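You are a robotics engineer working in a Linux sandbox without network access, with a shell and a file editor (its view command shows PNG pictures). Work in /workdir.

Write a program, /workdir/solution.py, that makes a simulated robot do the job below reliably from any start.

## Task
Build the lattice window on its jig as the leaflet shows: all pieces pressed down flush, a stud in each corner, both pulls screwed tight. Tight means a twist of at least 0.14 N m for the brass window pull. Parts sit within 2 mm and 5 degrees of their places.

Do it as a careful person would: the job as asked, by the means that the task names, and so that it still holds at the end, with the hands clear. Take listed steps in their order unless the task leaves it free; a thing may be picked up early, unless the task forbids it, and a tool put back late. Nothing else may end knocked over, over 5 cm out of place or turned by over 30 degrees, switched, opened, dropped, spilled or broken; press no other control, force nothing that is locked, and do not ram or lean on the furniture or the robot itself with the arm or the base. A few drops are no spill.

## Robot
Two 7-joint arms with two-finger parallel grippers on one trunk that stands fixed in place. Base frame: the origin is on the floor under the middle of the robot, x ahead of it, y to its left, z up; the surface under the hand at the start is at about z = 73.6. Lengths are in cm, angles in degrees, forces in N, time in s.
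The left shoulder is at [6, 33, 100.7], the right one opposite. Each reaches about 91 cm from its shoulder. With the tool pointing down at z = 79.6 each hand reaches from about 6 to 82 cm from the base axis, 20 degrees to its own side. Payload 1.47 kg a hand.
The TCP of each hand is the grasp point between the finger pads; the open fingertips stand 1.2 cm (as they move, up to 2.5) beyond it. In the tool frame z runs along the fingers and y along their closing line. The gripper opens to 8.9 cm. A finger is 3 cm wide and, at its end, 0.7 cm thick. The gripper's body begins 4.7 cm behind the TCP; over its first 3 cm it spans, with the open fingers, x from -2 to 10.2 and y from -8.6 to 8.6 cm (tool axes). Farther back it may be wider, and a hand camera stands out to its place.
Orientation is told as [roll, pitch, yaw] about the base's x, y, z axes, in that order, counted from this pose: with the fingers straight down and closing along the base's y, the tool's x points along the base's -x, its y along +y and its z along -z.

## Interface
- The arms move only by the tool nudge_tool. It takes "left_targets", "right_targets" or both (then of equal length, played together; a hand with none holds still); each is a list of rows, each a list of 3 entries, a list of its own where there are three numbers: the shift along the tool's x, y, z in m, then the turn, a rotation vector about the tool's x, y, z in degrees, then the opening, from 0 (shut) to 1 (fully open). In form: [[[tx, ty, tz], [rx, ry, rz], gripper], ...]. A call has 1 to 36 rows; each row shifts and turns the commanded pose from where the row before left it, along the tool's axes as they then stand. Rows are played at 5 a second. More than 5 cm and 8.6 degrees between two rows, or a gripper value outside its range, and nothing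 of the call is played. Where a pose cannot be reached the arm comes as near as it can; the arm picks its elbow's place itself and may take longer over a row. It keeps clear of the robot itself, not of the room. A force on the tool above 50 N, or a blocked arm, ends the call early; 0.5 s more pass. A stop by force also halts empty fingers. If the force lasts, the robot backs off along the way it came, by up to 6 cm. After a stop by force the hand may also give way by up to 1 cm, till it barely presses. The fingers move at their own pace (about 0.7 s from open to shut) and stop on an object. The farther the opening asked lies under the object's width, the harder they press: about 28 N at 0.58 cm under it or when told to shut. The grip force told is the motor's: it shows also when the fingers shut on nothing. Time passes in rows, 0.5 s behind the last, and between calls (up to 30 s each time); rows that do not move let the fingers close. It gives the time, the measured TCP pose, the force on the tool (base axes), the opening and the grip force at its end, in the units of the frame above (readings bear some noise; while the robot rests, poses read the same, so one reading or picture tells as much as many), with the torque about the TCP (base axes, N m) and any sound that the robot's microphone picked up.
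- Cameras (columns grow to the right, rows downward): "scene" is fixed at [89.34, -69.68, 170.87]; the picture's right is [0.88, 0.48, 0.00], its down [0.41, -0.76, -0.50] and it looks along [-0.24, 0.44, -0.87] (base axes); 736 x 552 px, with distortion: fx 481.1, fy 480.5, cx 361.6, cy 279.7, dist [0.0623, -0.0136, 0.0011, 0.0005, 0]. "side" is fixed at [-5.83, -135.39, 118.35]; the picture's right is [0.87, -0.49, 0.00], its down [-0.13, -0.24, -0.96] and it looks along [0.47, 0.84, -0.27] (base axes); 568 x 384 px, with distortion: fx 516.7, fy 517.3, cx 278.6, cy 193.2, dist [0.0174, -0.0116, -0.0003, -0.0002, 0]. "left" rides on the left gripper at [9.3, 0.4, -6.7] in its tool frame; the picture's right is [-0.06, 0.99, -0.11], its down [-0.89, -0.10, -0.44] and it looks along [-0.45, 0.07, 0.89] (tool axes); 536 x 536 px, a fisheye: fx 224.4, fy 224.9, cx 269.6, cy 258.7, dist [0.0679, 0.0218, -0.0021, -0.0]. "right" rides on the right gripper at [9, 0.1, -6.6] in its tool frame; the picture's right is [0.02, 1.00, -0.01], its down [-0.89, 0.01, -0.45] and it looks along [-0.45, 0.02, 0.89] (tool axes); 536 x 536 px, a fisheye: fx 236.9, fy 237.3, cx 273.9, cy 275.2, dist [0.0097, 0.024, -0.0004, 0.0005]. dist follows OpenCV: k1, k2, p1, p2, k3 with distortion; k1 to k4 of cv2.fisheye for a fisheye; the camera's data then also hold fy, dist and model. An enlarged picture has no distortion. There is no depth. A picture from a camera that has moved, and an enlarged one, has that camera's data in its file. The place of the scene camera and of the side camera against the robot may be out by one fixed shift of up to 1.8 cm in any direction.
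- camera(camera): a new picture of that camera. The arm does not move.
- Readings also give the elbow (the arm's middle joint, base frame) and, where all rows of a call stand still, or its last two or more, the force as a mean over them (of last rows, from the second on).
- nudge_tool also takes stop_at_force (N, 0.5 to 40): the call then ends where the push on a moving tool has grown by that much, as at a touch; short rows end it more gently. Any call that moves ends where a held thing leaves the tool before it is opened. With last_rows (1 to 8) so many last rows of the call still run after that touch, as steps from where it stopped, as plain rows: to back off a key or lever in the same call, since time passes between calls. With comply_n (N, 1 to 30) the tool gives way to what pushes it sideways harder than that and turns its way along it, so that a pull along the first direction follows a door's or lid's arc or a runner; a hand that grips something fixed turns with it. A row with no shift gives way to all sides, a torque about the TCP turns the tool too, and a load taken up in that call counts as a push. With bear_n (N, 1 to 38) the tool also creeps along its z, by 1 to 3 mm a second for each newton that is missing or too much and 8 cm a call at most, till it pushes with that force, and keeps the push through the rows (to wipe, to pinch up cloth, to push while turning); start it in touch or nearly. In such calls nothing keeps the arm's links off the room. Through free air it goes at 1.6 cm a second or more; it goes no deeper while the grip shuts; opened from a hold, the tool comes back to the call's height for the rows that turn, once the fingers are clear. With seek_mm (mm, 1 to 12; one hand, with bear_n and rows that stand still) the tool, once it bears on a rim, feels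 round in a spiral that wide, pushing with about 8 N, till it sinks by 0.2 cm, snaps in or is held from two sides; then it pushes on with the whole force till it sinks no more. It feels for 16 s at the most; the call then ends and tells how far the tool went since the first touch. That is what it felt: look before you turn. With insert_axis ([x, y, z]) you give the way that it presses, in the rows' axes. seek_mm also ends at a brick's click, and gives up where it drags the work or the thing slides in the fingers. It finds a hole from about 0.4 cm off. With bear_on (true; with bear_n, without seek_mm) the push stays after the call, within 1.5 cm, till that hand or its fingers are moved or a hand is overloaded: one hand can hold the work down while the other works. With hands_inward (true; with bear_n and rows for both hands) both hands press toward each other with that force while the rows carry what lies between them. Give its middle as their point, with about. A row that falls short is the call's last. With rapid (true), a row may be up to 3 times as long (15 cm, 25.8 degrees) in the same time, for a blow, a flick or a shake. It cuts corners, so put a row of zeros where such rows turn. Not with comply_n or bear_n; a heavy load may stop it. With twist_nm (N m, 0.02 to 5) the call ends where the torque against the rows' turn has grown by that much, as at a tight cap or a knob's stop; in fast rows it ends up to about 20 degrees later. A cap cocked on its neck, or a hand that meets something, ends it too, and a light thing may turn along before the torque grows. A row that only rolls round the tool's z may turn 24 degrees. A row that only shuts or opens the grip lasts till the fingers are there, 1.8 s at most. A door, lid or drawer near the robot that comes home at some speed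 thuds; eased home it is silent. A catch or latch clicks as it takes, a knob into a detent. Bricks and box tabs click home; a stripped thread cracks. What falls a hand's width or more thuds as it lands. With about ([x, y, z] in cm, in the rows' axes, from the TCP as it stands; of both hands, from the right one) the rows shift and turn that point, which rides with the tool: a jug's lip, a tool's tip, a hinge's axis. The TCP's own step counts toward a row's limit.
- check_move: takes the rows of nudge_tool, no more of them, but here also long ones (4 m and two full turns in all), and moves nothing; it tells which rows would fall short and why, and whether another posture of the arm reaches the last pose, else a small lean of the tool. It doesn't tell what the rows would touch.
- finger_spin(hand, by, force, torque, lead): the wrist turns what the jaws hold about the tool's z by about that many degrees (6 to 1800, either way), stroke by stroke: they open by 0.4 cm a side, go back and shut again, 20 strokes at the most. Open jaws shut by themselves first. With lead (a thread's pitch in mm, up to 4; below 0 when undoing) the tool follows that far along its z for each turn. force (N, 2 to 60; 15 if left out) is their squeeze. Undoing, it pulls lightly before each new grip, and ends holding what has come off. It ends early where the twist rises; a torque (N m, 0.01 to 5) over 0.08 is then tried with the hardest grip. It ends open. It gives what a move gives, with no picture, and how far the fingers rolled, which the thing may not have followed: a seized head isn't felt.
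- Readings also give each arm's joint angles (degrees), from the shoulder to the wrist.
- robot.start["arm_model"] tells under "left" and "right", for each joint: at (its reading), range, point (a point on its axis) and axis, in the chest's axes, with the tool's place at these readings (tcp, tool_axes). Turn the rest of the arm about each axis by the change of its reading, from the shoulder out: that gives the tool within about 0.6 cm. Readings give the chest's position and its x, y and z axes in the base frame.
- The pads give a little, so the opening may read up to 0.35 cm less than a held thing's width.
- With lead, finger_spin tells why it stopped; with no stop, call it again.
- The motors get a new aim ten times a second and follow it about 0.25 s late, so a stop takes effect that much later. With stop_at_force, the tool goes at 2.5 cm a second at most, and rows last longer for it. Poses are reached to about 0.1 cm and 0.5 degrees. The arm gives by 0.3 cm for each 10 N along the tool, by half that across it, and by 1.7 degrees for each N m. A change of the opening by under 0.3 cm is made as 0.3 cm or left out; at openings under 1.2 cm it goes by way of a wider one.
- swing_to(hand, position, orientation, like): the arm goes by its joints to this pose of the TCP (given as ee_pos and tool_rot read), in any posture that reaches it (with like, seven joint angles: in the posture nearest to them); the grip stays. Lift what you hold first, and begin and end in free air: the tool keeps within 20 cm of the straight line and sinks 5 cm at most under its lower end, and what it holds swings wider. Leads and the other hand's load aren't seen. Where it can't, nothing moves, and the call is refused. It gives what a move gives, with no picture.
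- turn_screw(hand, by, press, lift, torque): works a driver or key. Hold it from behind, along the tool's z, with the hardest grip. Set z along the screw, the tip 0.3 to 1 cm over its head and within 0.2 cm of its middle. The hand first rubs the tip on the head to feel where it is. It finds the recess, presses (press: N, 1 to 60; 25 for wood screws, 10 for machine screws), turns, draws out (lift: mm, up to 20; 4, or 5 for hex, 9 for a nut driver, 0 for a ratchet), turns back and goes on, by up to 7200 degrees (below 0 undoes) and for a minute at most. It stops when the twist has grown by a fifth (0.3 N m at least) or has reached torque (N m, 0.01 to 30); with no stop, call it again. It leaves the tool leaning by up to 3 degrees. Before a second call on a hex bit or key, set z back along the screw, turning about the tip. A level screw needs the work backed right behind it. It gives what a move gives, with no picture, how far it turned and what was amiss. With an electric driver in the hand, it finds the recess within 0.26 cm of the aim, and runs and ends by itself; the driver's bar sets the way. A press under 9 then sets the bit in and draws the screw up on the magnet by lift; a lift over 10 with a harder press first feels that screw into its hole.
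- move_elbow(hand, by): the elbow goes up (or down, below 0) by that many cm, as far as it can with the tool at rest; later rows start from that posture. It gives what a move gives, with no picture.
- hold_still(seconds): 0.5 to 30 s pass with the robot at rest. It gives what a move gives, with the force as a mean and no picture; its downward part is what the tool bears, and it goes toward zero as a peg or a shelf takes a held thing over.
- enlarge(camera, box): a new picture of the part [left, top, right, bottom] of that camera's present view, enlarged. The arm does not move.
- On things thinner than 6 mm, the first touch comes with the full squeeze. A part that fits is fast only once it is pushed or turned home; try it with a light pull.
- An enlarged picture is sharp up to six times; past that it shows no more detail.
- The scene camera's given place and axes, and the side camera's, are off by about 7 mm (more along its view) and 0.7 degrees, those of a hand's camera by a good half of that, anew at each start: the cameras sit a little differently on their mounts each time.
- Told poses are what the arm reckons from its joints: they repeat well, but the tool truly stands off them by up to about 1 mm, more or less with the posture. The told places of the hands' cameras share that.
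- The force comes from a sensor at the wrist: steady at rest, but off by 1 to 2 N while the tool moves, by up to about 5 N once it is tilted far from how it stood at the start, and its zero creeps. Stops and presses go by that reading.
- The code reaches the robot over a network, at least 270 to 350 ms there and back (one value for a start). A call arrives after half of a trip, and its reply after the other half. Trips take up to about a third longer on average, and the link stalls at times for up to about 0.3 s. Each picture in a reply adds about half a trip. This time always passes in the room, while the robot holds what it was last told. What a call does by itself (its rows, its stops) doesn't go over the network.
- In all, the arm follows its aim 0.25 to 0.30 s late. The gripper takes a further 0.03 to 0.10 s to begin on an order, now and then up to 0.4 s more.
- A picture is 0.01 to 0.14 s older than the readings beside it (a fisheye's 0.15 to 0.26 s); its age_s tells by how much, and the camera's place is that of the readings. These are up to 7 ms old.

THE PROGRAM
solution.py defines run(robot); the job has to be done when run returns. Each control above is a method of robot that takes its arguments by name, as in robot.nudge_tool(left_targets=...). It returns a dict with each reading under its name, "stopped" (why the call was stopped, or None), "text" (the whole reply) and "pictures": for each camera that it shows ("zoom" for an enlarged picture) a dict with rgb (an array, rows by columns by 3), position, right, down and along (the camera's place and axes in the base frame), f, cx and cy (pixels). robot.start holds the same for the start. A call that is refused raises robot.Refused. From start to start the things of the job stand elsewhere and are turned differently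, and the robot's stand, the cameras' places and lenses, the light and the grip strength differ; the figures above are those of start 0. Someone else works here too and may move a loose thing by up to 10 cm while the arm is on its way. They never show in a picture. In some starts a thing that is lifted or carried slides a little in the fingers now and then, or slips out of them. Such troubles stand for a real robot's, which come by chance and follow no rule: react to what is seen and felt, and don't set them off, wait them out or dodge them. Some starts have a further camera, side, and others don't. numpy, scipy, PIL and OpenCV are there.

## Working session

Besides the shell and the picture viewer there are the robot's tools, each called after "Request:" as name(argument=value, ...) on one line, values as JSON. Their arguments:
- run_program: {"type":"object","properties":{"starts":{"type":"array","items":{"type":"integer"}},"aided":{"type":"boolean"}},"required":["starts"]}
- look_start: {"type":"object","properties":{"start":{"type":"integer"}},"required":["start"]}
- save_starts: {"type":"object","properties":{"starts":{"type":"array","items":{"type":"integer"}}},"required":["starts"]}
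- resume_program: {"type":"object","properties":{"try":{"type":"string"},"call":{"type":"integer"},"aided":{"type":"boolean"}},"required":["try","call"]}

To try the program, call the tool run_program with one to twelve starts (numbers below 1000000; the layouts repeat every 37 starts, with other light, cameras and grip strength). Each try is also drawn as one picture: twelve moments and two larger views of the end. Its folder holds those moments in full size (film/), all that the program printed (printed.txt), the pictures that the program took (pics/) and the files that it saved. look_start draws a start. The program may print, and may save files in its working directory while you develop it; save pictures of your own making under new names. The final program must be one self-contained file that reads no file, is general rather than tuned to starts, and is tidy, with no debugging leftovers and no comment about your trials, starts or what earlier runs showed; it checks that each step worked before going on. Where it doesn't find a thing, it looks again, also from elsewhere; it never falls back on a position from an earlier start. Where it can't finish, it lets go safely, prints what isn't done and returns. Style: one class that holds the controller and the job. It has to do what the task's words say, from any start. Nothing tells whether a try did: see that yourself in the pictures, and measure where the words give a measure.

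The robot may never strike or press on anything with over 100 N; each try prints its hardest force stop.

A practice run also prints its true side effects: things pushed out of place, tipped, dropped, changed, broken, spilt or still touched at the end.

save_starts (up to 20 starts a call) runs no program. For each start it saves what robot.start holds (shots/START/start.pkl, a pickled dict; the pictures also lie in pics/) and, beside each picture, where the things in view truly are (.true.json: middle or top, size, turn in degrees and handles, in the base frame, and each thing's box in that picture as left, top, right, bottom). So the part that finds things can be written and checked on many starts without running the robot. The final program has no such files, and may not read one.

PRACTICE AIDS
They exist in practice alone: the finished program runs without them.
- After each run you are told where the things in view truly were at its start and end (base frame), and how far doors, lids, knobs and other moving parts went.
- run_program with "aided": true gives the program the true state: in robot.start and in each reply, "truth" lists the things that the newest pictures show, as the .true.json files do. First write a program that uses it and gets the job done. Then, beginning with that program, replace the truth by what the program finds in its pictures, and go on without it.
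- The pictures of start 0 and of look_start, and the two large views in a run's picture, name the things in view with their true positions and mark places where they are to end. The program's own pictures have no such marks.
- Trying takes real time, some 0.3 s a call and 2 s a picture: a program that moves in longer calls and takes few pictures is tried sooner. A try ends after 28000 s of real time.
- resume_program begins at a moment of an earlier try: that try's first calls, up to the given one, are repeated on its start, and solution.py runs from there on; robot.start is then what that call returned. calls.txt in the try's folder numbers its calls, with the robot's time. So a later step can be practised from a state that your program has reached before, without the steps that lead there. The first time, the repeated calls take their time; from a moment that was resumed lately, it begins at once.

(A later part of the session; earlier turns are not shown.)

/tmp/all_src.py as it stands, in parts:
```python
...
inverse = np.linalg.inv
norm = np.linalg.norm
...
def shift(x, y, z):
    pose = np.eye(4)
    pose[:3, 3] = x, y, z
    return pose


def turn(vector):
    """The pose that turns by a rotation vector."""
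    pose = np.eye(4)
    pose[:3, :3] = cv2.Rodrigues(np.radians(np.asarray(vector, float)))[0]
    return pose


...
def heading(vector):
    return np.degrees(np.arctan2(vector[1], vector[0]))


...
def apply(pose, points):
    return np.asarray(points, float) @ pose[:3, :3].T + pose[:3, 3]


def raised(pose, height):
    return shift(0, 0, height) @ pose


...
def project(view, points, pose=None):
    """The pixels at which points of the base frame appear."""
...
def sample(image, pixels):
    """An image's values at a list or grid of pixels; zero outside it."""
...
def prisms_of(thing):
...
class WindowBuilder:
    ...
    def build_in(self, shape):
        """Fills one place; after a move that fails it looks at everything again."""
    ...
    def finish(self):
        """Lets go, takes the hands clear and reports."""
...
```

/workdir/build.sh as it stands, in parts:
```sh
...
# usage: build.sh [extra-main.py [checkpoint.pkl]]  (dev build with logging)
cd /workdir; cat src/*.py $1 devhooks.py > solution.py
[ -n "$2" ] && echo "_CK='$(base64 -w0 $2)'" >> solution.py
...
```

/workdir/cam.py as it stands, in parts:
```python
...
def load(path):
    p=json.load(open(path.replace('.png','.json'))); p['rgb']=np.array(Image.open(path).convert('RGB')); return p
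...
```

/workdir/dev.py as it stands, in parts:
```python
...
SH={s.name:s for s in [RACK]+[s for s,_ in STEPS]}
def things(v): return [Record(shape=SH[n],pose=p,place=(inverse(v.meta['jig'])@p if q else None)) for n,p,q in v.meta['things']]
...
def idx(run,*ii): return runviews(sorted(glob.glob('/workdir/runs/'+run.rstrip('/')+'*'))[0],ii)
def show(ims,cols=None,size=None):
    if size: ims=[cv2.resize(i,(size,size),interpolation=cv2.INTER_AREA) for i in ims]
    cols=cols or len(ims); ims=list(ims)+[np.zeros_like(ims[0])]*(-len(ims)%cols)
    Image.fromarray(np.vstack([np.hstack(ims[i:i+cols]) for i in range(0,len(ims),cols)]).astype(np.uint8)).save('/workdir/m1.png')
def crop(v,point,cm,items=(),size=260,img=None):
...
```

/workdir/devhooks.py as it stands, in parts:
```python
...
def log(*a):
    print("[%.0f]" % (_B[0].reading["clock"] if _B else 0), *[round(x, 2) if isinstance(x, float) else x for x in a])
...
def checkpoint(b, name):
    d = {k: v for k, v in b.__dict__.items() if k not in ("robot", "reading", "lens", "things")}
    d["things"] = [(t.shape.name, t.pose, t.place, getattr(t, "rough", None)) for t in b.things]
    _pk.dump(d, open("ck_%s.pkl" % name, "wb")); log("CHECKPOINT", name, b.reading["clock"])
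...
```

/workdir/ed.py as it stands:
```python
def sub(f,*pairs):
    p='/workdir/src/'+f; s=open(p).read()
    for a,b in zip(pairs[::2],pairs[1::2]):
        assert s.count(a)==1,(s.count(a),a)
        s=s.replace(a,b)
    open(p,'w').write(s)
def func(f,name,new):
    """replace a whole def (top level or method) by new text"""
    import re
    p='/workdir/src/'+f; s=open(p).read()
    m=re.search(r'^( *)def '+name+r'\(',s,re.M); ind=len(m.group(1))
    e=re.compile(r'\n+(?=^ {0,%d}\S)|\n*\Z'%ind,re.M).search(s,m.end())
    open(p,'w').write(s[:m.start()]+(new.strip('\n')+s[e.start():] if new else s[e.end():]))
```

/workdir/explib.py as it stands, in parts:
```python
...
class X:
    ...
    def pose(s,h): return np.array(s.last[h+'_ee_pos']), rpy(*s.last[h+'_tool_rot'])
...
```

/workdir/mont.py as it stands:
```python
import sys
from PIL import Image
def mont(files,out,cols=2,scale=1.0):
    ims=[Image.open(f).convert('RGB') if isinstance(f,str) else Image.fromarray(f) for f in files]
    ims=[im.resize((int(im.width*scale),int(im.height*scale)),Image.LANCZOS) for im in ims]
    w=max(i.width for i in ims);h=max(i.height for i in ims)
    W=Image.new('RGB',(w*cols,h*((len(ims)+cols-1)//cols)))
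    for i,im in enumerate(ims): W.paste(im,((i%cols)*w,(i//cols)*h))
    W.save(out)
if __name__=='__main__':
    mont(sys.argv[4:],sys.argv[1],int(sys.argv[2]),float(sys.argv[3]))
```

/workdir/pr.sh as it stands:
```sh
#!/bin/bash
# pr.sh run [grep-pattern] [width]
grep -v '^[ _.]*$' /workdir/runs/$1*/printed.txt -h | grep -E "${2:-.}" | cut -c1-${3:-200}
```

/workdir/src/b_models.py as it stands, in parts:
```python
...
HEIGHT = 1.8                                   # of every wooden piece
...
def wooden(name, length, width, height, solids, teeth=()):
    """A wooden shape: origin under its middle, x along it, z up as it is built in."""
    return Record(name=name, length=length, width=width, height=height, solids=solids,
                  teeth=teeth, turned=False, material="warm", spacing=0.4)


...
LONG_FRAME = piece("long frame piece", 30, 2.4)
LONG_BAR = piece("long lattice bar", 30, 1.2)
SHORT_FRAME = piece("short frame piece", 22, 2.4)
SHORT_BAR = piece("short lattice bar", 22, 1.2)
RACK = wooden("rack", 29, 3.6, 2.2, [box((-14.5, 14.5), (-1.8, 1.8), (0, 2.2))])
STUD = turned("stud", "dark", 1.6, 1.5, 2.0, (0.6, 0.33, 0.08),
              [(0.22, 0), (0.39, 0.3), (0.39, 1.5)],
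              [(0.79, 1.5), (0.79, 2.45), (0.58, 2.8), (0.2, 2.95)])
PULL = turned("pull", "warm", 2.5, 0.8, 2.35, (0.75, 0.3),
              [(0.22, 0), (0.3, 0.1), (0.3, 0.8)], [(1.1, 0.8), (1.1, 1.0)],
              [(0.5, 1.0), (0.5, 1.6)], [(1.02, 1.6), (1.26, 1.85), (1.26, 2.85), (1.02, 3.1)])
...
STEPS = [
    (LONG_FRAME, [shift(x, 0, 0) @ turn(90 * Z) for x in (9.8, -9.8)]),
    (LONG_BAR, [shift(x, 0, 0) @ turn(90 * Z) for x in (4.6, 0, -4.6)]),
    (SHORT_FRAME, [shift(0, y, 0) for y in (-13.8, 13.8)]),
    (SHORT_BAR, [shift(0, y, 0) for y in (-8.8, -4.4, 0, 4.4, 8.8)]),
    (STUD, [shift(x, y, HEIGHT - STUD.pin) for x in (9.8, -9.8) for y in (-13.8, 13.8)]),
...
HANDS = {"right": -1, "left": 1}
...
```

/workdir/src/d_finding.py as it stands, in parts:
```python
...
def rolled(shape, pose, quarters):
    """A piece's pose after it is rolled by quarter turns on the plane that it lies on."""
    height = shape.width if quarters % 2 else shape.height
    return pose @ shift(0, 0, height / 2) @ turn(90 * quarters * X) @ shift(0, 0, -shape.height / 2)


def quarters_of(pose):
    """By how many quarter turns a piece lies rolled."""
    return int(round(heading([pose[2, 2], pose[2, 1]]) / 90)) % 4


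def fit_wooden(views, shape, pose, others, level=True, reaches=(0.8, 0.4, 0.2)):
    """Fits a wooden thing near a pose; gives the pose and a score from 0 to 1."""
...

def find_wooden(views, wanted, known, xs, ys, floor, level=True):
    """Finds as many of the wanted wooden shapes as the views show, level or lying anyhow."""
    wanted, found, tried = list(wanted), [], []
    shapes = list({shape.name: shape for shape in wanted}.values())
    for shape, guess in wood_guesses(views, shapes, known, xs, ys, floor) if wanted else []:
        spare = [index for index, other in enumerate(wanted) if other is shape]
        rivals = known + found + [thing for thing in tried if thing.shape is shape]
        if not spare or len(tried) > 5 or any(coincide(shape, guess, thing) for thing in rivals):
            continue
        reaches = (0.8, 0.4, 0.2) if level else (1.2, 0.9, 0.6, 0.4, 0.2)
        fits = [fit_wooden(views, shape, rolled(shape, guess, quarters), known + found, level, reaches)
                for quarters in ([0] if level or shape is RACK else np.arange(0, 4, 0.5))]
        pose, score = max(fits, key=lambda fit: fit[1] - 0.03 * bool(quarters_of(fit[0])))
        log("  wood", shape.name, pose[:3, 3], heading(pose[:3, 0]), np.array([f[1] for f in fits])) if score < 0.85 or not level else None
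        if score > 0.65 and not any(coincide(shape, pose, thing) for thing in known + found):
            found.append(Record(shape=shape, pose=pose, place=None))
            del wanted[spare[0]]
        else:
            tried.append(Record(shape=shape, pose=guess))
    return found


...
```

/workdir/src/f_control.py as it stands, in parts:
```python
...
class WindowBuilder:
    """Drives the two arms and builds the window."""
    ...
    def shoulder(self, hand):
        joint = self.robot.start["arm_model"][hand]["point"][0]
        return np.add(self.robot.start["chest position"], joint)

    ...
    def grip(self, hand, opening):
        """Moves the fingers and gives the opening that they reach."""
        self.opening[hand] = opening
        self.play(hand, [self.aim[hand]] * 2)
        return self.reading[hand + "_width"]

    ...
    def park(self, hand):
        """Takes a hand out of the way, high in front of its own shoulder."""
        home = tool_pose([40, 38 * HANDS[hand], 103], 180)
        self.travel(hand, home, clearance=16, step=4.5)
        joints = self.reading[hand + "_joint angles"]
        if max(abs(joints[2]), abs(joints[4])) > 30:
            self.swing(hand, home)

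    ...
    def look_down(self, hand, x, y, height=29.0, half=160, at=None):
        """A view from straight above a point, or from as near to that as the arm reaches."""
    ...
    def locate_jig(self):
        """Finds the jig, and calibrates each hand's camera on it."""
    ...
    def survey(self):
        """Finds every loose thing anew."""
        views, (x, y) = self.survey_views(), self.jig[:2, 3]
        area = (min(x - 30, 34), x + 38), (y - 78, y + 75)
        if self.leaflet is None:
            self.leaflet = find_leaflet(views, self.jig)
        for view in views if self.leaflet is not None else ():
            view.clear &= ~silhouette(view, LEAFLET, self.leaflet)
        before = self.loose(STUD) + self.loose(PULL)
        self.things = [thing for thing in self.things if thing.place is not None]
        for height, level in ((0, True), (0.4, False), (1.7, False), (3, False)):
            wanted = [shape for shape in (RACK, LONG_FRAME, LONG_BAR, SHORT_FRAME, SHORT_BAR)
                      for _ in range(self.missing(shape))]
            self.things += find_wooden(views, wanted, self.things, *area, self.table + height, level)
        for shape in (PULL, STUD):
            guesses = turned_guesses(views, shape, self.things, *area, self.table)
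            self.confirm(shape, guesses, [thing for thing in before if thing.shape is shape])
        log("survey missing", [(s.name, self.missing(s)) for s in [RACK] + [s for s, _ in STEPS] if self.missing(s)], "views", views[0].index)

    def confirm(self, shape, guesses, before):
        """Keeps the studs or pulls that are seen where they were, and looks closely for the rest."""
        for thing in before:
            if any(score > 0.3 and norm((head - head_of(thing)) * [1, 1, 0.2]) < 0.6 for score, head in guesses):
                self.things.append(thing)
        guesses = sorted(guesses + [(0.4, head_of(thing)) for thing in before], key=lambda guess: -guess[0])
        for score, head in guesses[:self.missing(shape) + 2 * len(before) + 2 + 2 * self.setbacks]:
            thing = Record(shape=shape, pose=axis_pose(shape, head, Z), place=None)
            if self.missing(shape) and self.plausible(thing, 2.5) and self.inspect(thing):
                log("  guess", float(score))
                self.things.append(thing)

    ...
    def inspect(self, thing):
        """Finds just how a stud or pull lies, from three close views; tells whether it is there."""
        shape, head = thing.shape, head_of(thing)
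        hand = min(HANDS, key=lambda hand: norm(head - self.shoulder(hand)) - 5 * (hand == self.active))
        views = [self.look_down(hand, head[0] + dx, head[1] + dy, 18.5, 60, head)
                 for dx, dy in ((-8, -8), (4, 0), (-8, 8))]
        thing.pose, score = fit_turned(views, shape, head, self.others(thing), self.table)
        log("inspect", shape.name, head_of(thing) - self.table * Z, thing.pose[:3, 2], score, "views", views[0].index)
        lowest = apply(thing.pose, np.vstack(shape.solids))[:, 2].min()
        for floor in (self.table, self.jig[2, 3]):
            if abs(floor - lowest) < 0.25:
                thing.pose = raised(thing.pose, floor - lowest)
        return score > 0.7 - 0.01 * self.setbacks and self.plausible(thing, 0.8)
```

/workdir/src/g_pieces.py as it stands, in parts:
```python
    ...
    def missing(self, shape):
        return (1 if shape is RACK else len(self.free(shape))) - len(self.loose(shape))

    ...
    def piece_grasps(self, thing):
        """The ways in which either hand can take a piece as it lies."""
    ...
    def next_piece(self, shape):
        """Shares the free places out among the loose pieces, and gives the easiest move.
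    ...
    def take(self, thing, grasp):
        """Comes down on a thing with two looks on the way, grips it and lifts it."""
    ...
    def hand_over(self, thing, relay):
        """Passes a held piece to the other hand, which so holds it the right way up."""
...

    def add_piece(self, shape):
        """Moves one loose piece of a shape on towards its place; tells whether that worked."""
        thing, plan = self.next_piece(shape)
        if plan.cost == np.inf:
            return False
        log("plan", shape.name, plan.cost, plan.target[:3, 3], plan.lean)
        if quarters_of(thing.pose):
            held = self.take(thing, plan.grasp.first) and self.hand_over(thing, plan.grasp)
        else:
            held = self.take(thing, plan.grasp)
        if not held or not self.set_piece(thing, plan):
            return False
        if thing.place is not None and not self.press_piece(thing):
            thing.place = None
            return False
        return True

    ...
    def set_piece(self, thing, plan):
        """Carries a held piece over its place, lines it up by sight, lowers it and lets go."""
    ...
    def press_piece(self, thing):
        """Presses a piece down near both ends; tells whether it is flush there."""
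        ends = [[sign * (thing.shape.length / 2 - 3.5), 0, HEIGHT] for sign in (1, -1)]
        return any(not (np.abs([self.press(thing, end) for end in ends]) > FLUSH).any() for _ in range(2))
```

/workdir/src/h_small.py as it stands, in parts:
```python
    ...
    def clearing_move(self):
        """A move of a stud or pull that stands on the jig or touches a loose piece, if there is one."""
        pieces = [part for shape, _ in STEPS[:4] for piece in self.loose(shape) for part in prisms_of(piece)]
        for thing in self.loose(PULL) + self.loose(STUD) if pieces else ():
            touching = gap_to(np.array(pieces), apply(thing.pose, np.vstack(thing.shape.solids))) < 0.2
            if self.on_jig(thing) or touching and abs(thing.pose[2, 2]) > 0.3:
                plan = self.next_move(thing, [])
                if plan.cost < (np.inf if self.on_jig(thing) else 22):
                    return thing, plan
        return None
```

```bash
cd /workdir && ./pr.sh 019_start13 . 150 | awk '{t=substr($1,2)+0} t>190 && t<560' | grep -v "wood short" | head -50
```

```text
[197]   closed  2.65 [-0.01  0.03 -0.02]
[203]   in hand [-0.07  0.01  0.04] [-0.09  1.86  0.  ] 0.5
[203]   hole [-0.11 -0.1  -0.  ] 0.98 view 37
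[212]   lowered [-0.    0.01 -0.04] of 0.8 [0.1, 0.0, 0.3]
[224] inspect pull [51.58 -0.02  3.82] [0. 0. 1.] 0.85 views 38
[224] plan long frame piece 0.26 [-9.8  0.   0. ] 0
[224] take long frame piece left (-2.2, 180, 0, 1.35, 0.5) 4.0
[237]   closed  2.39 [ 0.04 -0.01 -0.06]
[244]   in hand [-0.02 -0.    0.  ] [ 0.   -0.   -0.39] 0.99
[244]   jig seen [-0.02  0.01 -0.  ] [-0.03 -0.01 -0.05] 0.99
[250]   lowered left 0.21 [ 0.03 -0.1 ] [-0.5, -1.8, 5.5] None
[268] plan long frame piece 3.02 [9.77 0.   0.27] 13
[268] take long frame piece left (-6.6, 180, 10, 1.35, 0.5) 4.0
[284]   closed  2.39 [ 0.05 -0.03 -0.03]
[291]   in hand [-0.12 -0.   -0.  ] [ 0.   -0.   -0.32] 1.0
[291]   jig seen [-0.05  0.14  0.  ] [ 0.   -0.01  0.01] 0.79
[297]   lowered left 0.05 [ 0.06 -0.13] [2.4, -1.2, 1.7] None
[321] plan long lattice bar 0.61 [0. 0. 0.] 0
[321] take long lattice bar right (2.2, 0, 0, 1.35, 0.5) 2.8
[336]   closed  1.2 [-0.03  0.02 -0.07]
[342]   in hand [-0.08 -0.   -0.  ] [ 0.   -0.    0.12] 0.96
[342]   jig seen [ 0.03  0.02 -0.01] [ 0.01 -0.09 -0.03] 0.79
[352]   lowered left 0.4 [0.   0.06] [-1.1, -0.5, 0.3] None
[370] plan long lattice bar 0.26 [-4.6  0.   0. ] 0
[370] take long lattice bar right (-2.2, 180, 0, 1.35, 0.5) 2.8
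[385]   closed  1.2 [ 0.04 -0.04 -0.08]
[392]   in hand [0. 0. 0.] [-0.  -0.   0.2] 1.0
[392]   jig seen [-0.01  0.01 -0.01] [-0.06 -0.17  0.01] 0.86
[401]   lowered left -0.03 [0.   0.04] [0.0, -0.1, -0.1] None
[418] plan long lattice bar 1.39 [4.6 0.  0. ] 0
[418] take long lattice bar left (-2.2, 180, 28, 1.35, 0.5) 2.8
[426]   seen [-0.2  -0.11  0.  ] [-0.01 -0.01 -0.06] 0.99 0
[437]   closed  1.2 [ 0.03 -0.02  0.01]
[439]   STOP stopped in row 6 (left hand): the held thing left the tool; the commanded pose is now the  [58.81 48.12  8.28]
[439] SETBACK 1 stopped in row 6 (left hand): the held thing left the tool; the commanded pose i
[488] inspect pull [51.68  0.09  3.81] [0. 0. 1.] 0.85 views 65
[488]   guess 0.54
[488] survey missing [] views 55
[488] plan long lattice bar 1.39 [4.6 0.  0. ] 0
[488] take long lattice bar left (-2.2, 180, 28, 1.35, 0.48) 2.8
[497]   seen [-0.39 -0.34  0.  ] [-0.01  0.   -0.07] 0.48 False
[497] SETBACK 2 
[535]   wood rack [52.39 -2.3  73.1 ] 105.65 [0.78]
[535] survey missing [] views 69
[535] plan long lattice bar 1.76 [4.6  0.   0.07] 7
[535] take long lattice bar left (-6.6, 180, 0, 1.35, 0.5) 2.8
[546]   seen [-0.5  -0.39  0.  ] [-0.01  0.   -0.06] 0.49 False
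[546] SETBACK 3 
```

View /workdir/runs/019_start1/film.png

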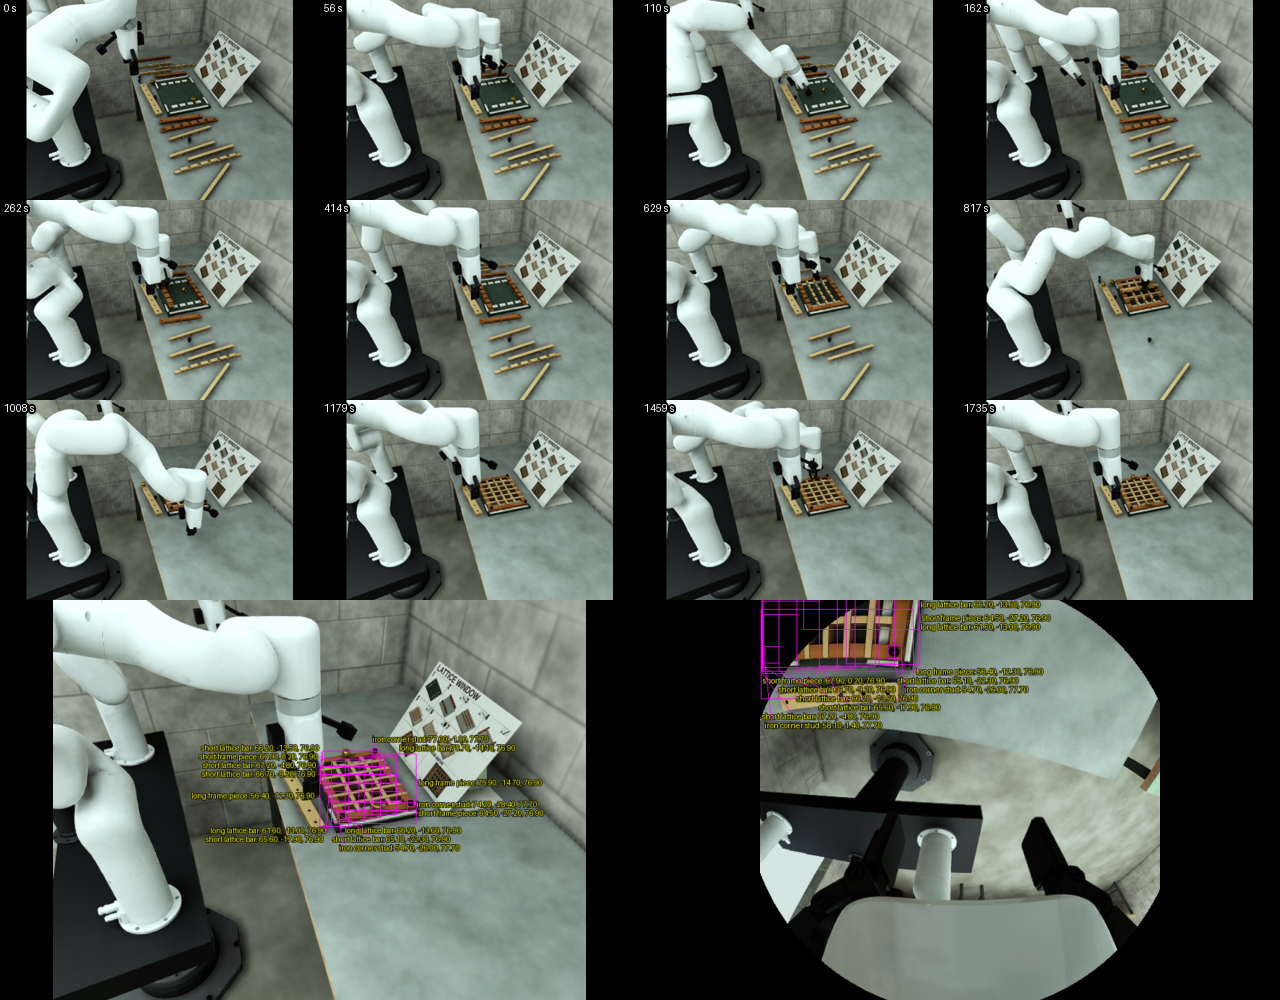

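```bash
cd /workdir && cat > t5.py <<'E'
from dev import *
run='019_start13'; i0=55
vs=idx(run,*range(i0,i0+10)); m=vs[0].meta; T=things(idx(run,i0+10)[0])
ims=[]
for xy in ((61,50.9),(63.7,-56.5),(68,-19.7)):
    t=min(T,key=lambda t:norm(t.pose[:2,3]-xy)); o=[x for x in T if x is not t and not x.shape.turned]
    print(t.shape.name,[round(fit_wooden(vs,t.shape,rolled(t.shape,t.pose,q),o)[1],2) for q in range(4)])
    line = apply(t.pose, np.outer(np.linspace(-0.5, 0.5, 9) * t.shape.length, X))
    w=[v for v in vs if sample(v.clear, project(v, line)).mean() > 0.2]
    w=sorted(w, key=lambda view: norm((view.pose - t.pose)[:2, 3]))[:4]
    ims+=[crop(v,t.pose[:3,3],17,[(t.shape.solids,t.pose)],size=380) for v in w]+[np.zeros((380,380,3))]*(4-len(w))
show(ims,4)
E
python3 t5.py
```

```text
long lattice bar [np.float64(0.93), np.float64(0.58), np.float64(0.66), np.float64(0.96)]
short frame piece [np.float64(0.68), np.float64(0.5), np.float64(0.55), np.float64(0.59)]
short lattice bar [np.float64(0.8), np.float64(0.45), np.float64(0.5), np.float64(0.47)]
```

View /workdir/m1.png

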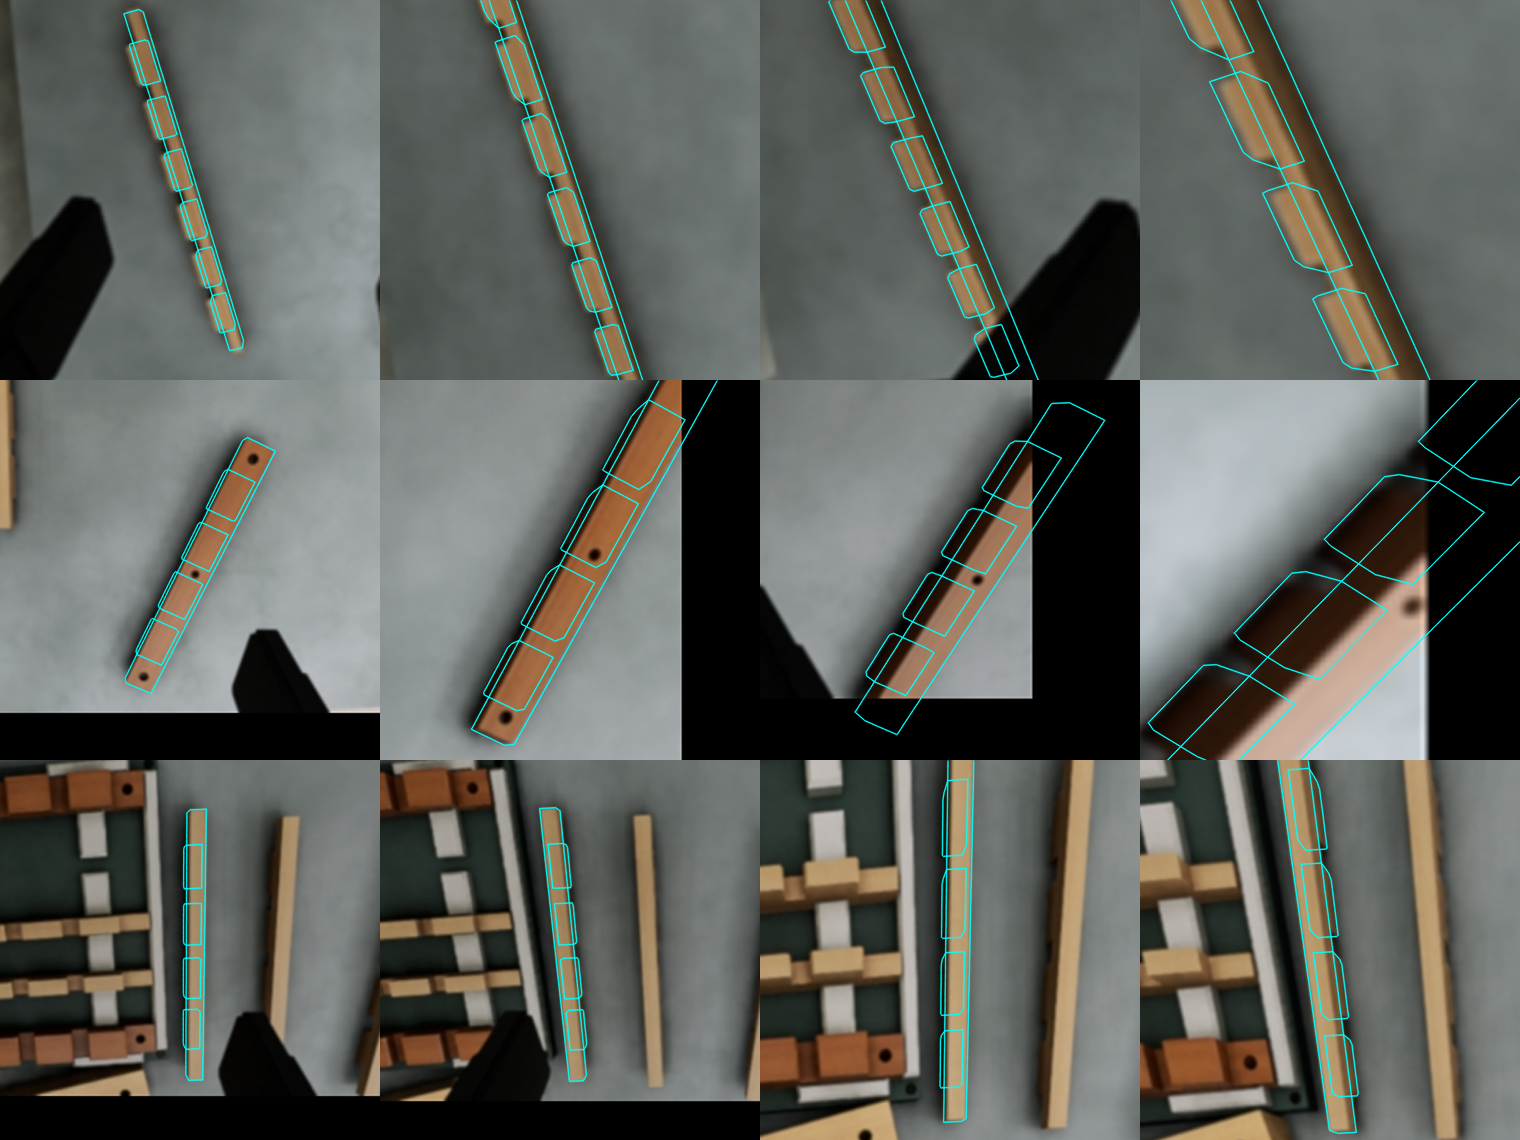

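```bash
cd /workdir && python3 - <<'E'
from ed import *
sub('d_finding.py','if score > 0.65 and not any','if score > (0.58 if level else 0.65) and not any',
'if score < 0.85 or not level else None','if score < 0.7 or not level else None')
sub('f_control.py','''        before = self.loose(STUD) + self.loose(PULL)
''','''        before = [thing for thing in self.things if thing.place is None]
''','''        for shape in (PULL, STUD):
            guesses = turned''','''        for thing in self.loose(*PIECES) if self.setbacks else ():
            if not any(other.shape is thing.shape and unmoved(thing, other) for other in before):
                self.inspect_piece(thing)
        for shape in (PULL, STUD):
            guesses = turned''',
'''    def confirm(self''','''    def nearer_hand(self, point):
        return min(HANDS, key=lambda hand: norm(point - self.shoulder(hand)) - 5 * (hand == self.active))

    def inspect_piece(self, thing):
        """Finds which way up a piece lies that has moved, from above and from both sides."""
        shape, middle, along = thing.shape, apply(thing.pose, HEIGHT / 2 * Z), thing.pose[:3, 0]
        hand, others = self.nearer_hand(middle), self.others(thing)
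        views = [self.look_down(hand, *(middle + side * np.cross(Z, along))[:2], 20, 150, middle)
                 for side in (-15, 0, 15)]
        flat = shift(*middle[:2], self.table) @ turn(heading(along) * Z)
        level = [fit_wooden(views, shape, rolled(shape, flat, quarters), others) for quarters in range(4)]
        askew = [fit_wooden(views, shape, shift(*middle) @ turn(angle * along) @ shift(*-middle) @ thing.pose,
                            others, level=False) for angle in range(0, 360, 45)]
        thing.pose, _ = max(level + [(pose, score - 0.12) for pose, score in askew], key=lambda fit: fit[1])
        log("inspect piece", shape.name, middle, np.array([f[1] for f in level + askew]), "->", quarters_of(thing.pose), thing.pose[2, :3], "view", views[0].index)

    def confirm(self''',
'''        hand = min(HANDS, key=lambda hand: norm(head - self.shoulder(hand)) - 5 * (hand == self.active))
''','''        hand = self.nearer_hand(head)
''','''for shape in (RACK, LONG_FRAME, LONG_BAR, SHORT_FRAME, SHORT_BAR)
                      for _ in range(self.missing(shape))]''','''for shape in (RACK, *PIECES) for _ in range(self.missing(shape))]''')
sub('b_models.py','RACK = wooden(','PIECES = (LONG_FRAME, LONG_BAR, SHORT_FRAME, SHORT_BAR)\nRACK = wooden(')
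sub('d_finding.py','def find_wooden(','''def unmoved(thing, earlier):
    """Whether a piece lies upright just where it lay before."""
    ends = np.outer([-0.5, 0.5], thing.shape.length * X)
    local = np.abs(apply(inverse(earlier.pose) @ thing.pose, ends))
    return (np.abs(local - ends[1]) < [0.5, 0.25, 0.3]).all() and not quarters_of(earlier.pose)


def find_wooden(''')
func('g_pieces.py','loose','''
    def loose(self, *shapes):
        return [thing for shape in shapes for thing in self.things
                if thing.shape is shape and thing.place is None]
''')
func('g_pieces.py','add_piece','''
    def add_piece(self, shape):
        """Moves one loose piece of a shape on towards its place; tells whether that worked."""
        thing, plan = self.next_piece(shape)
        log("plan", shape.name, plan.cost, *((plan.target[:3, 3], plan.lean) if plan.cost < np.inf else ()))
        if plan.cost == np.inf:
            held = False
        elif quarters_of(thing.pose):
            held = self.take(thing, plan.grasp.first) and self.hand_over(thing, plan.grasp)
        else:
            held = self.take(thing, plan.grasp)
        done = held and self.set_piece(thing, plan) and (plan.place is None or self.press_piece(thing))
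        if not done:
            self.things = self.others(thing)
        return done
''')
sub('h_small.py','[part for shape, _ in STEPS[:4] for piece in self.loose(shape) for part in prisms_of(piece)]','[part for thing in self.loose(*PIECES) for part in prisms_of(thing)]')
E
cat > x_roll.py <<'E'


def tip_over(b, thing, angle):
    g = [g for g in b.piece_grasps(thing)]
    g = g[0] if not quarters_of(thing.pose) else g[0].first
    b.take(thing, g)
    hand = g.hand
    m = apply(thing.pose, 0.9 * Z)
    along = thing.pose[:3, 0] * np.sign(thing.pose[0, 0])
    goal = shift(*m) @ turn(angle * along) @ shift(*-m) @ thing.pose @ g.hold
    b.line(hand, raised(goal, 6), 1.5); b.line(hand, raised(goal, 3.2), 0.5, stop_at_force=5)
    b.grip(hand, 4); b.line(hand, b.aim[hand] @ shift(0, 0, -4), 1); b.line(hand, raised(b.aim[hand], 6))
    b.things = b.others(thing)

def _run(robot):
    b = WindowBuilder(robot)
    for hand in HANDS: b.park(hand)
    b.locate_jig(); b.survey()
    for shape, sign in ((LONG_BAR, 1), (SHORT_BAR, -1), (SHORT_BAR, 1)):
        t = max(b.loose(shape), key=lambda t: sign * t.pose[1, 3])
        tip_over(b, t, sign * 50)
    b.setbacks = 1; b.survey()
    checkpoint(b, "rolled")
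    for shape, places in STEPS[:4]:
        if not all(b.build_in(shape) for _ in places): break
    b.finish()
E
sed -i 's#^cd /workdir; cat src/\*.py $1 devhooks.py#cd /workdir; cat src/*.py $1 devhooks.py#' build.sh; sed -i 's/^def _run(robot)/def run(robot)/' x_roll.py; ./build.sh x_roll.py
```

```text
(no output)
```

Request:
run_program(starts=[18], aided=true)

```text
start 18: the program ran to its end; ended at 1101 s after 599 calls; force stops 0; side effects: none; picture: runs/020_start18/film.png
truly, at the start (base frame, cm): long frame piece middle [58.3, -35.4, 74.5], turned 179.0 degrees; long frame piece middle [61.8, 25.0, 74.5], turned -4.0 degrees; long lattice bar middle [63.9, 30.9, 74.5], turned 2.0 degrees; long lattice bar middle [65.4, -27.5, 74.5], turned -6.0 degrees; long lattice bar middle [68.8, 49.8, 74.5], turned 34.0 degrees; short frame piece middle [54.8, -41.1, 74.5], turned -175.0 degrees; short frame piece middle [67.1, 35.4, 74.5], turned 177.0 degrees; short lattice bar middle [63.7, -31.6, 74.5], turned 0.0 degrees; short lattice bar middle [57.1, 19.6, 74.5], turned -173.0 degrees; short lattice bar middle [65.8, -18.9, 74.5], turned 4.0 degrees; short lattice bar middle [69.8, -54.0, 74.5], turned -2.0 degrees; short lattice bar middle [59.0, -47.2, 74.5], turned 9.0 degrees; iron corner stud middle [44.9, -6.3, 75.1], turned 67.0 degrees; iron corner stud middle [51.5, -21.0, 75.1], turned -79.0 degrees; iron corner stud middle [44.1, -13.2, 75.1], turned -140.0 degrees; iron corner stud middle [43.4, 11.5, 75.1], turned -79.0 degrees
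truly, at the end (base frame, cm): long frame piece middle [76.6, -0.8, 75.7], turned -90.0 degrees; long frame piece middle [57.0, -0.7, 75.7], turned -90.0 degrees; long lattice bar middle [62.2, -0.7, 75.7], turned -90.0 degrees; long lattice bar middle [66.8, -0.7, 75.7], turned 90.0 degrees; long lattice bar middle [67.2, 51.8, 74.2], turned 33.0 degrees; short frame piece middle [54.8, -41.1, 74.5], turned -175.0 degrees; short frame piece middle [67.1, 35.4, 74.5], turned 177.0 degrees; short lattice bar middle [63.7, -31.6, 74.5], turned 0.0 degrees; short lattice bar middle [54.2, 17.7, 74.5], turned -174.0 degrees; short lattice bar middle [65.8, -18.9, 74.5], turned 4.0 degrees; short lattice bar middle [69.6, -51.8, 74.2], turned 2.0 degrees; short lattice bar middle [59.0, -47.2, 74.5], turned 9.0 degrees; iron corner stud middle [44.9, -6.3, 75.1], turned 67.0 degrees; iron corner stud middle [51.5, -21.0, 75.1], turned -79.0 degrees; iron corner stud middle [44.1, -13.2, 75.1], turned -140.0 degrees; iron corner stud middle [43.4, 11.5, 75.1], turned -79.0 degrees
0.48 0.51 0.49 0.43 0.54 0.51 0.93 0.65] -> 3 [-0. -1. -0.] view 193
[1016] inspect piece short lattice bar [ 69.82 -51.89  74.35] [0.61 0.48 0.55 0.97 0.97 0.75 0.44 0.45 0.49 0.55 0.48 0.72] -> 3 [ 0. -1. -0.] view 196
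[1029] inspect stud [ 44.18 -13.17   2.04] [0. 0. 1.] 0.95 views 199
[1029]   guess 0.4
[1029] survey missing [] views 183
[1029] plan long lattice bar inf
[1029] SETBACK 9 
[1064]   wood short frame piece [ 69.76 -51.65  73.56] 1.42 [0.26]
[1064]   wood short lattice bar [ 69.83 -51.73  73.6 ] 1.6 [0.61]
[1075] inspect piece long lattice bar [67.08 51.75 74.43] [0.43 0.51 0.47 0.94 0.44 0.42 0.51 0.47 0.47 0.64 0.94 0.64] -> 3 [-0. -1.  0.] view 212
[1088] inspect piece short lattice bar [ 69.83 -51.73  74.5 ] [0.61 0.5  0.56 0.97 0.75 0.44 0.49 0.56 0.6  0.71 0.97 0.63] -> 3 [ 0. -1. -0.] view 215
[1088] survey missing [] views 202
[1088] plan long lattice bar inf
Not built in: 1 x long lattice bar, 2 x short frame piece, 5 x short lattice bar, 4 x stud, 2 x pull.
                                                                                                                                                                                                                                                                                                                                                                                                                                                                                                                                                                                                                                                                                                                                                                                                                                                                                                                                                                                                                                                                                                                                                                                                                                                                                                                                                                                                                                                                                                                                                            .
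```

```bash
cd /workdir && ./pr.sh 020 . 170 | awk '{t=substr($1,2)+0} t>170' | grep -vE "closed|jig seen|guess" | head -70
```

```text
[171] inspect stud [ 44.16 -13.15   2.03] [0. 0. 1.] 0.94 views 32
[171] survey missing [] views 7
[171] take long lattice bar left (-2.2, 180, 0, 1.35, 0.5) 2.8
[207] take short lattice bar right (-2.3, 0, 0, 1.05, 0.5) 2.8
[236] take short lattice bar left (2.3, 180, 0, 1.05, 0.5) 2.8
[243]   seen [ 0.65 -0.28 -0.  ] [-0.01  0.   -0.25] 0.3 0
[286]   wood short lattice bar [ 69.8  -51.74  73.6 ] 1.68 [0.62]
[303] inspect piece long lattice bar [67.08 51.72 74.43] [0.43 0.5  0.46 0.94 0.4  0.45 0.5  0.46 0.44 0.62 0.94 0.64] -> 3 [-0. -1.  0.] view 50
[314] inspect piece short lattice bar [54.21 17.6  74.59] [0.98 0.42 0.67 0.4  0.98 0.48 0.4  0.46 0.67 0.41 0.41 0.5 ] -> 0 [0. 0. 1.] view 53
[326] inspect piece short lattice bar [ 69.8  -51.74  74.5 ] [0.6  0.5  0.62 0.97 0.71 0.45 0.5  0.55 0.6  0.71 0.97 0.62] -> 3 [ 0. -1. -0.] view 56
[326] survey missing [] views 40
[326] CHECKPOINT rolled 326.0
[326] plan long frame piece 0.26 [-9.8  0.   0. ] 0
[326] take long frame piece left (-2.2, 0, 0, 1.35, 0.5) 4.0
[352]   in hand [ 0.  0. -0.] [-0.   -0.   -0.03] 0.99
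[360]   lowered left 0.09 [0.   0.01] [-0.2, 0.0, 3.0] None
[378] plan long frame piece 2.63 [9.79 0.   0.15] 7
[378] take long frame piece right (-11.0, 180, 10, 1.35, 0.5) 4.0
[402]   in hand [ 0.01 -0.   -0.  ] [0.   0.   0.39] 0.8
[402]   SLID [-0.07 -0.03 -0.55] [0.1  2.82 0.1 ] 0.97
[410]   lowered left 0.19 [ 0.06 -0.  ] [-1.5, -0.7, 3.1] None
[429] plan long lattice bar 0.26 [0. 0. 0.] 0
[429] take long lattice bar right (2.2, 0, 0, 1.35, 0.5) 2.8
[448]   in hand [ 0.08  0.   -0.  ] [-0.  -0.  -0.2] 1.0
[457]   lowered left 0.06 [-0.01  0.07] [-1.3, 0.4, 3.6] None
[474] plan long lattice bar 0.26 [-4.6  0.   0. ] 0
[474] take long lattice bar left (-2.2, 180, 0, 1.35, 0.5) 2.8
[495]   in hand [ 0.04 -0.    0.  ] [0. 0. 0.] 1.0
[501]   lowered left 0.44 [-0.02 -0.03] [-0.1, 0.8, 0.4] None
[517] plan long lattice bar inf
[517] SETBACK 1 
[550]   wood short frame piece [ 69.79 -52.22  73.66] 1.75 [0.25]
[550]   wood short lattice bar [ 69.83 -51.73  73.61] 1.59 [0.61]
[565] inspect piece long lattice bar [67.15 51.56 74.47] [0.4  0.49 0.33 0.94 0.56 0.39 0.5  0.46 0.46 0.45 0.93 0.64] -> 3 [-0. -1. -0.] view 81
[578] inspect piece short lattice bar [ 69.83 -51.73  74.51] [0.61 0.5  0.6  0.97 0.73 0.44 0.5  0.55 0.62 0.7  0.97 0.62] -> 3 [ 0. -1. -0.] view 84
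[578] survey missing [] views 71
[578] plan long lattice bar inf
[578] SETBACK 2 
[615]   wood short frame piece [ 69.75 -52.19  73.66] 1.56 [0.24]
[615]   wood short lattice bar [ 69.76 -51.64  73.6 ] 1.56 [0.57]
[615]   wood short lattice bar [ 69.81 -52.54  74.93] 2.0 [0.52 0.49 0.47 0.8  0.8  0.86 0.84 0.76]
[628] inspect piece long lattice bar [67.15 51.51 74.51] [0.42 0.49 0.33 0.94 0.53 0.47 0.5  0.46 0.41 0.77 0.94 0.64] -> 3 [-0. -1.  0.] view 97
[641] inspect piece short lattice bar [ 69.79 -51.9   74.3 ] [0.48 0.49 0.57 0.97 0.85 0.97 0.69 0.74 0.57 0.5  0.56 0.47] -> 3 [ 0. -1. -0.] view 100
[641] survey missing [] views 87
[641] plan long lattice bar inf
[641] SETBACK 3 
[678]   wood short frame piece [ 69.72 -51.89  73.57] 0.79 [0.21]
[678]   wood short lattice bar [ 69.84 -51.67  73.61] 1.53 [0.6]
[689] inspect piece long lattice bar [67.13 51.55 74.43] [0.41 0.49 0.33 0.94 0.49 0.38 0.5  0.45 0.54 0.54 0.94 0.64] -> 3 [-0. -1. -0.] view 113
[702] inspect piece short lattice bar [ 69.84 -51.67  74.51] [0.61 0.5  0.63 0.97 0.73 0.45 0.49 0.43 0.64 0.71 0.97 0.97] -> 3 [ 0. -1. -0.] view 116
[702] survey missing [] views 103
[702] plan long lattice bar inf
[702] SETBACK 4 
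[739]   wood short frame piece [ 69.61 -51.91  73.58] 1.4 [0.29]
[739]   wood short lattice bar [ 69.76 -51.77  73.6 ] 1.68 [0.67]
[751] inspect piece long lattice bar [67.1  51.7  74.45] [0.39 0.5  0.47 0.94 0.48 0.52 0.5  0.46 0.63 0.63 0.94 0.64] -> 3 [-0. -1. -0.] view 129
[766] inspect piece short lattice bar [ 69.76 -51.77  74.5 ] [0.59 0.5  0.55 0.97 0.75 0.45 0.49 0.55 0.58 0.71 0.97 0.6 ] -> 3 [ 0. -1. -0.] view 132
[766] survey missing [] views 119
[766] plan long lattice bar inf
[766] SETBACK 5 
[803]   wood short lattice bar [ 69.8  -51.78  73.6 ] 1.69 [0.65]
[814] inspect piece long lattice bar [67.15 51.63 74.46] [0.4  0.5  0.36 0.93 0.52 0.39 0.5  0.45 0.53 0.53 0.93 0.64] -> 3 [-0. -1. -0.] view 145
[827] inspect piece short lattice bar [ 69.8  -51.78  74.5 ] [0.6  0.5  0.59 0.97 0.73 0.44 0.5  0.55 0.57 0.71 0.97 0.62] -> 3 [ 0. -1. -0.] view 148
[827] survey missing [] views 135
[827] plan long lattice bar inf
[827] SETBACK 6 
[863]   wood short frame piece [ 69.69 -51.63  73.56] 1.32 [0.25]
[863]   wood short lattice bar [ 69.79 -51.71  73.6 ] 1.65 [0.62]
[874] inspect piece long lattice bar [67.13 51.6  74.43] [0.43 0.49 0.33 0.94 0.58 0.44 0.5  0.46 0.61 0.52 0.94 0.63] -> 3 [-0. -1. -0.] view 161
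[889] inspect piece short lattice bar [ 69.79 -51.71  74.5 ] [0.61 0.5  0.57 0.97 0.72 0.45 0.51 0.55 0.66 0.7  0.97 0.97] -> 3 [ 0. -1. -0.] view 164
```

```bash
cd /workdir && cat >> dev.py <<'E'
def offline(start,ck=None,view=None):
    """a builder with no robot, from a checkpoint or from a logged view"""
    st=pickle.load(open(f'/workdir/shots/{start}/start.pkl','rb'))
    R=Record(start=st,camera=lambda camera:st)
    b=WindowBuilder(R)
    if ck:
        d=pickle.load(open(ck,'rb')); T=[(n,p,q) for n,p,q,r in d.pop('things')]; b.__dict__.update(d)
    else:
        m=view.meta; b.jig,b.table,b.leaflet=m['jig'],m['table'],m['leaflet']; T=[(n,p,inverse(b.jig)@p if q else None) for n,p,q in m['things']]
    P=dict((s.name,p) for s,p in STEPS)
    b.things=[Record(shape=SH[n],pose=p,place=None if q is None else min(P[n],key=lambda x:norm((x-q)[:3,3]))) for n,p,q in T]
    return b
E
cat > t5.py <<'E'
from dev import *
b=offline(18,'runs/020_start18/ck_rolled.pkl')
for t in b.loose(*PIECES):
    if quarters_of(t.pose):
        G=b.piece_grasps(t); print(t.shape.name,len(G), heading(t.pose[:3,0]))
        r=b.relays; b.relays=lambda s,g,q:g; F=b.piece_grasps(t); b.relays=r
        print(len(F),[(f.hand,f.note) for f in F[:5]])
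        for g in G[:3]: print(g.cost,g.hand,g.hold[:3,3],g.first.note)
E
python3 t5.py; grep -n " 32[0-9]\.[0-9] s" runs/020_start18/calls.txt
```

```text
long lattice bar 0 33.260763434855036
46 [('left', (-2.2, 180, 0, 0.95, 0.5)), ('left', (2.2, 180, 0, 0.95, 0.5)), ('left', (-2.2, 180, 10, 0.95, 0.5)), ('left', (2.2, 180, 10, 0.95, 0.5)), ('left', (-6.6, 180, 0, 0.95, 0.5))]
short lattice bar 44 1.684585942869173
15 [('right', (2.3, 180, 0, 1.05, np.float64(0.49))), ('right', (-2.3, 180, 0, 1.05, np.float64(0.49))), ('right', (2.3, 180, 10, 1.05, np.float64(0.49))), ('right', (-2.3, 180, 10, 1.05, np.float64(0.49))), ('right', (-6.9, 180, 0, 1.05, np.float64(0.49)))]
5.789047054046029 left [-6.9   0.    3.25] (2.3, 180, 0, 1.05, np.float64(0.49))
5.829629834640007 left [6.9  0.   3.25] (-2.3, 180, 0, 1.05, np.float64(0.49))
5.888856073247999 left [2.3  0.   3.25] (-6.9, 180, 0, 1.05, np.float64(0.49))
167:167 320.9 s nudge_tool
168:168 321.2 s enlarge
169:169 323.4 s nudge_tool
170:170 323.8 s enlarge
171:171 326.0 s nudge_tool
172:172 326.4 s enlarge
```

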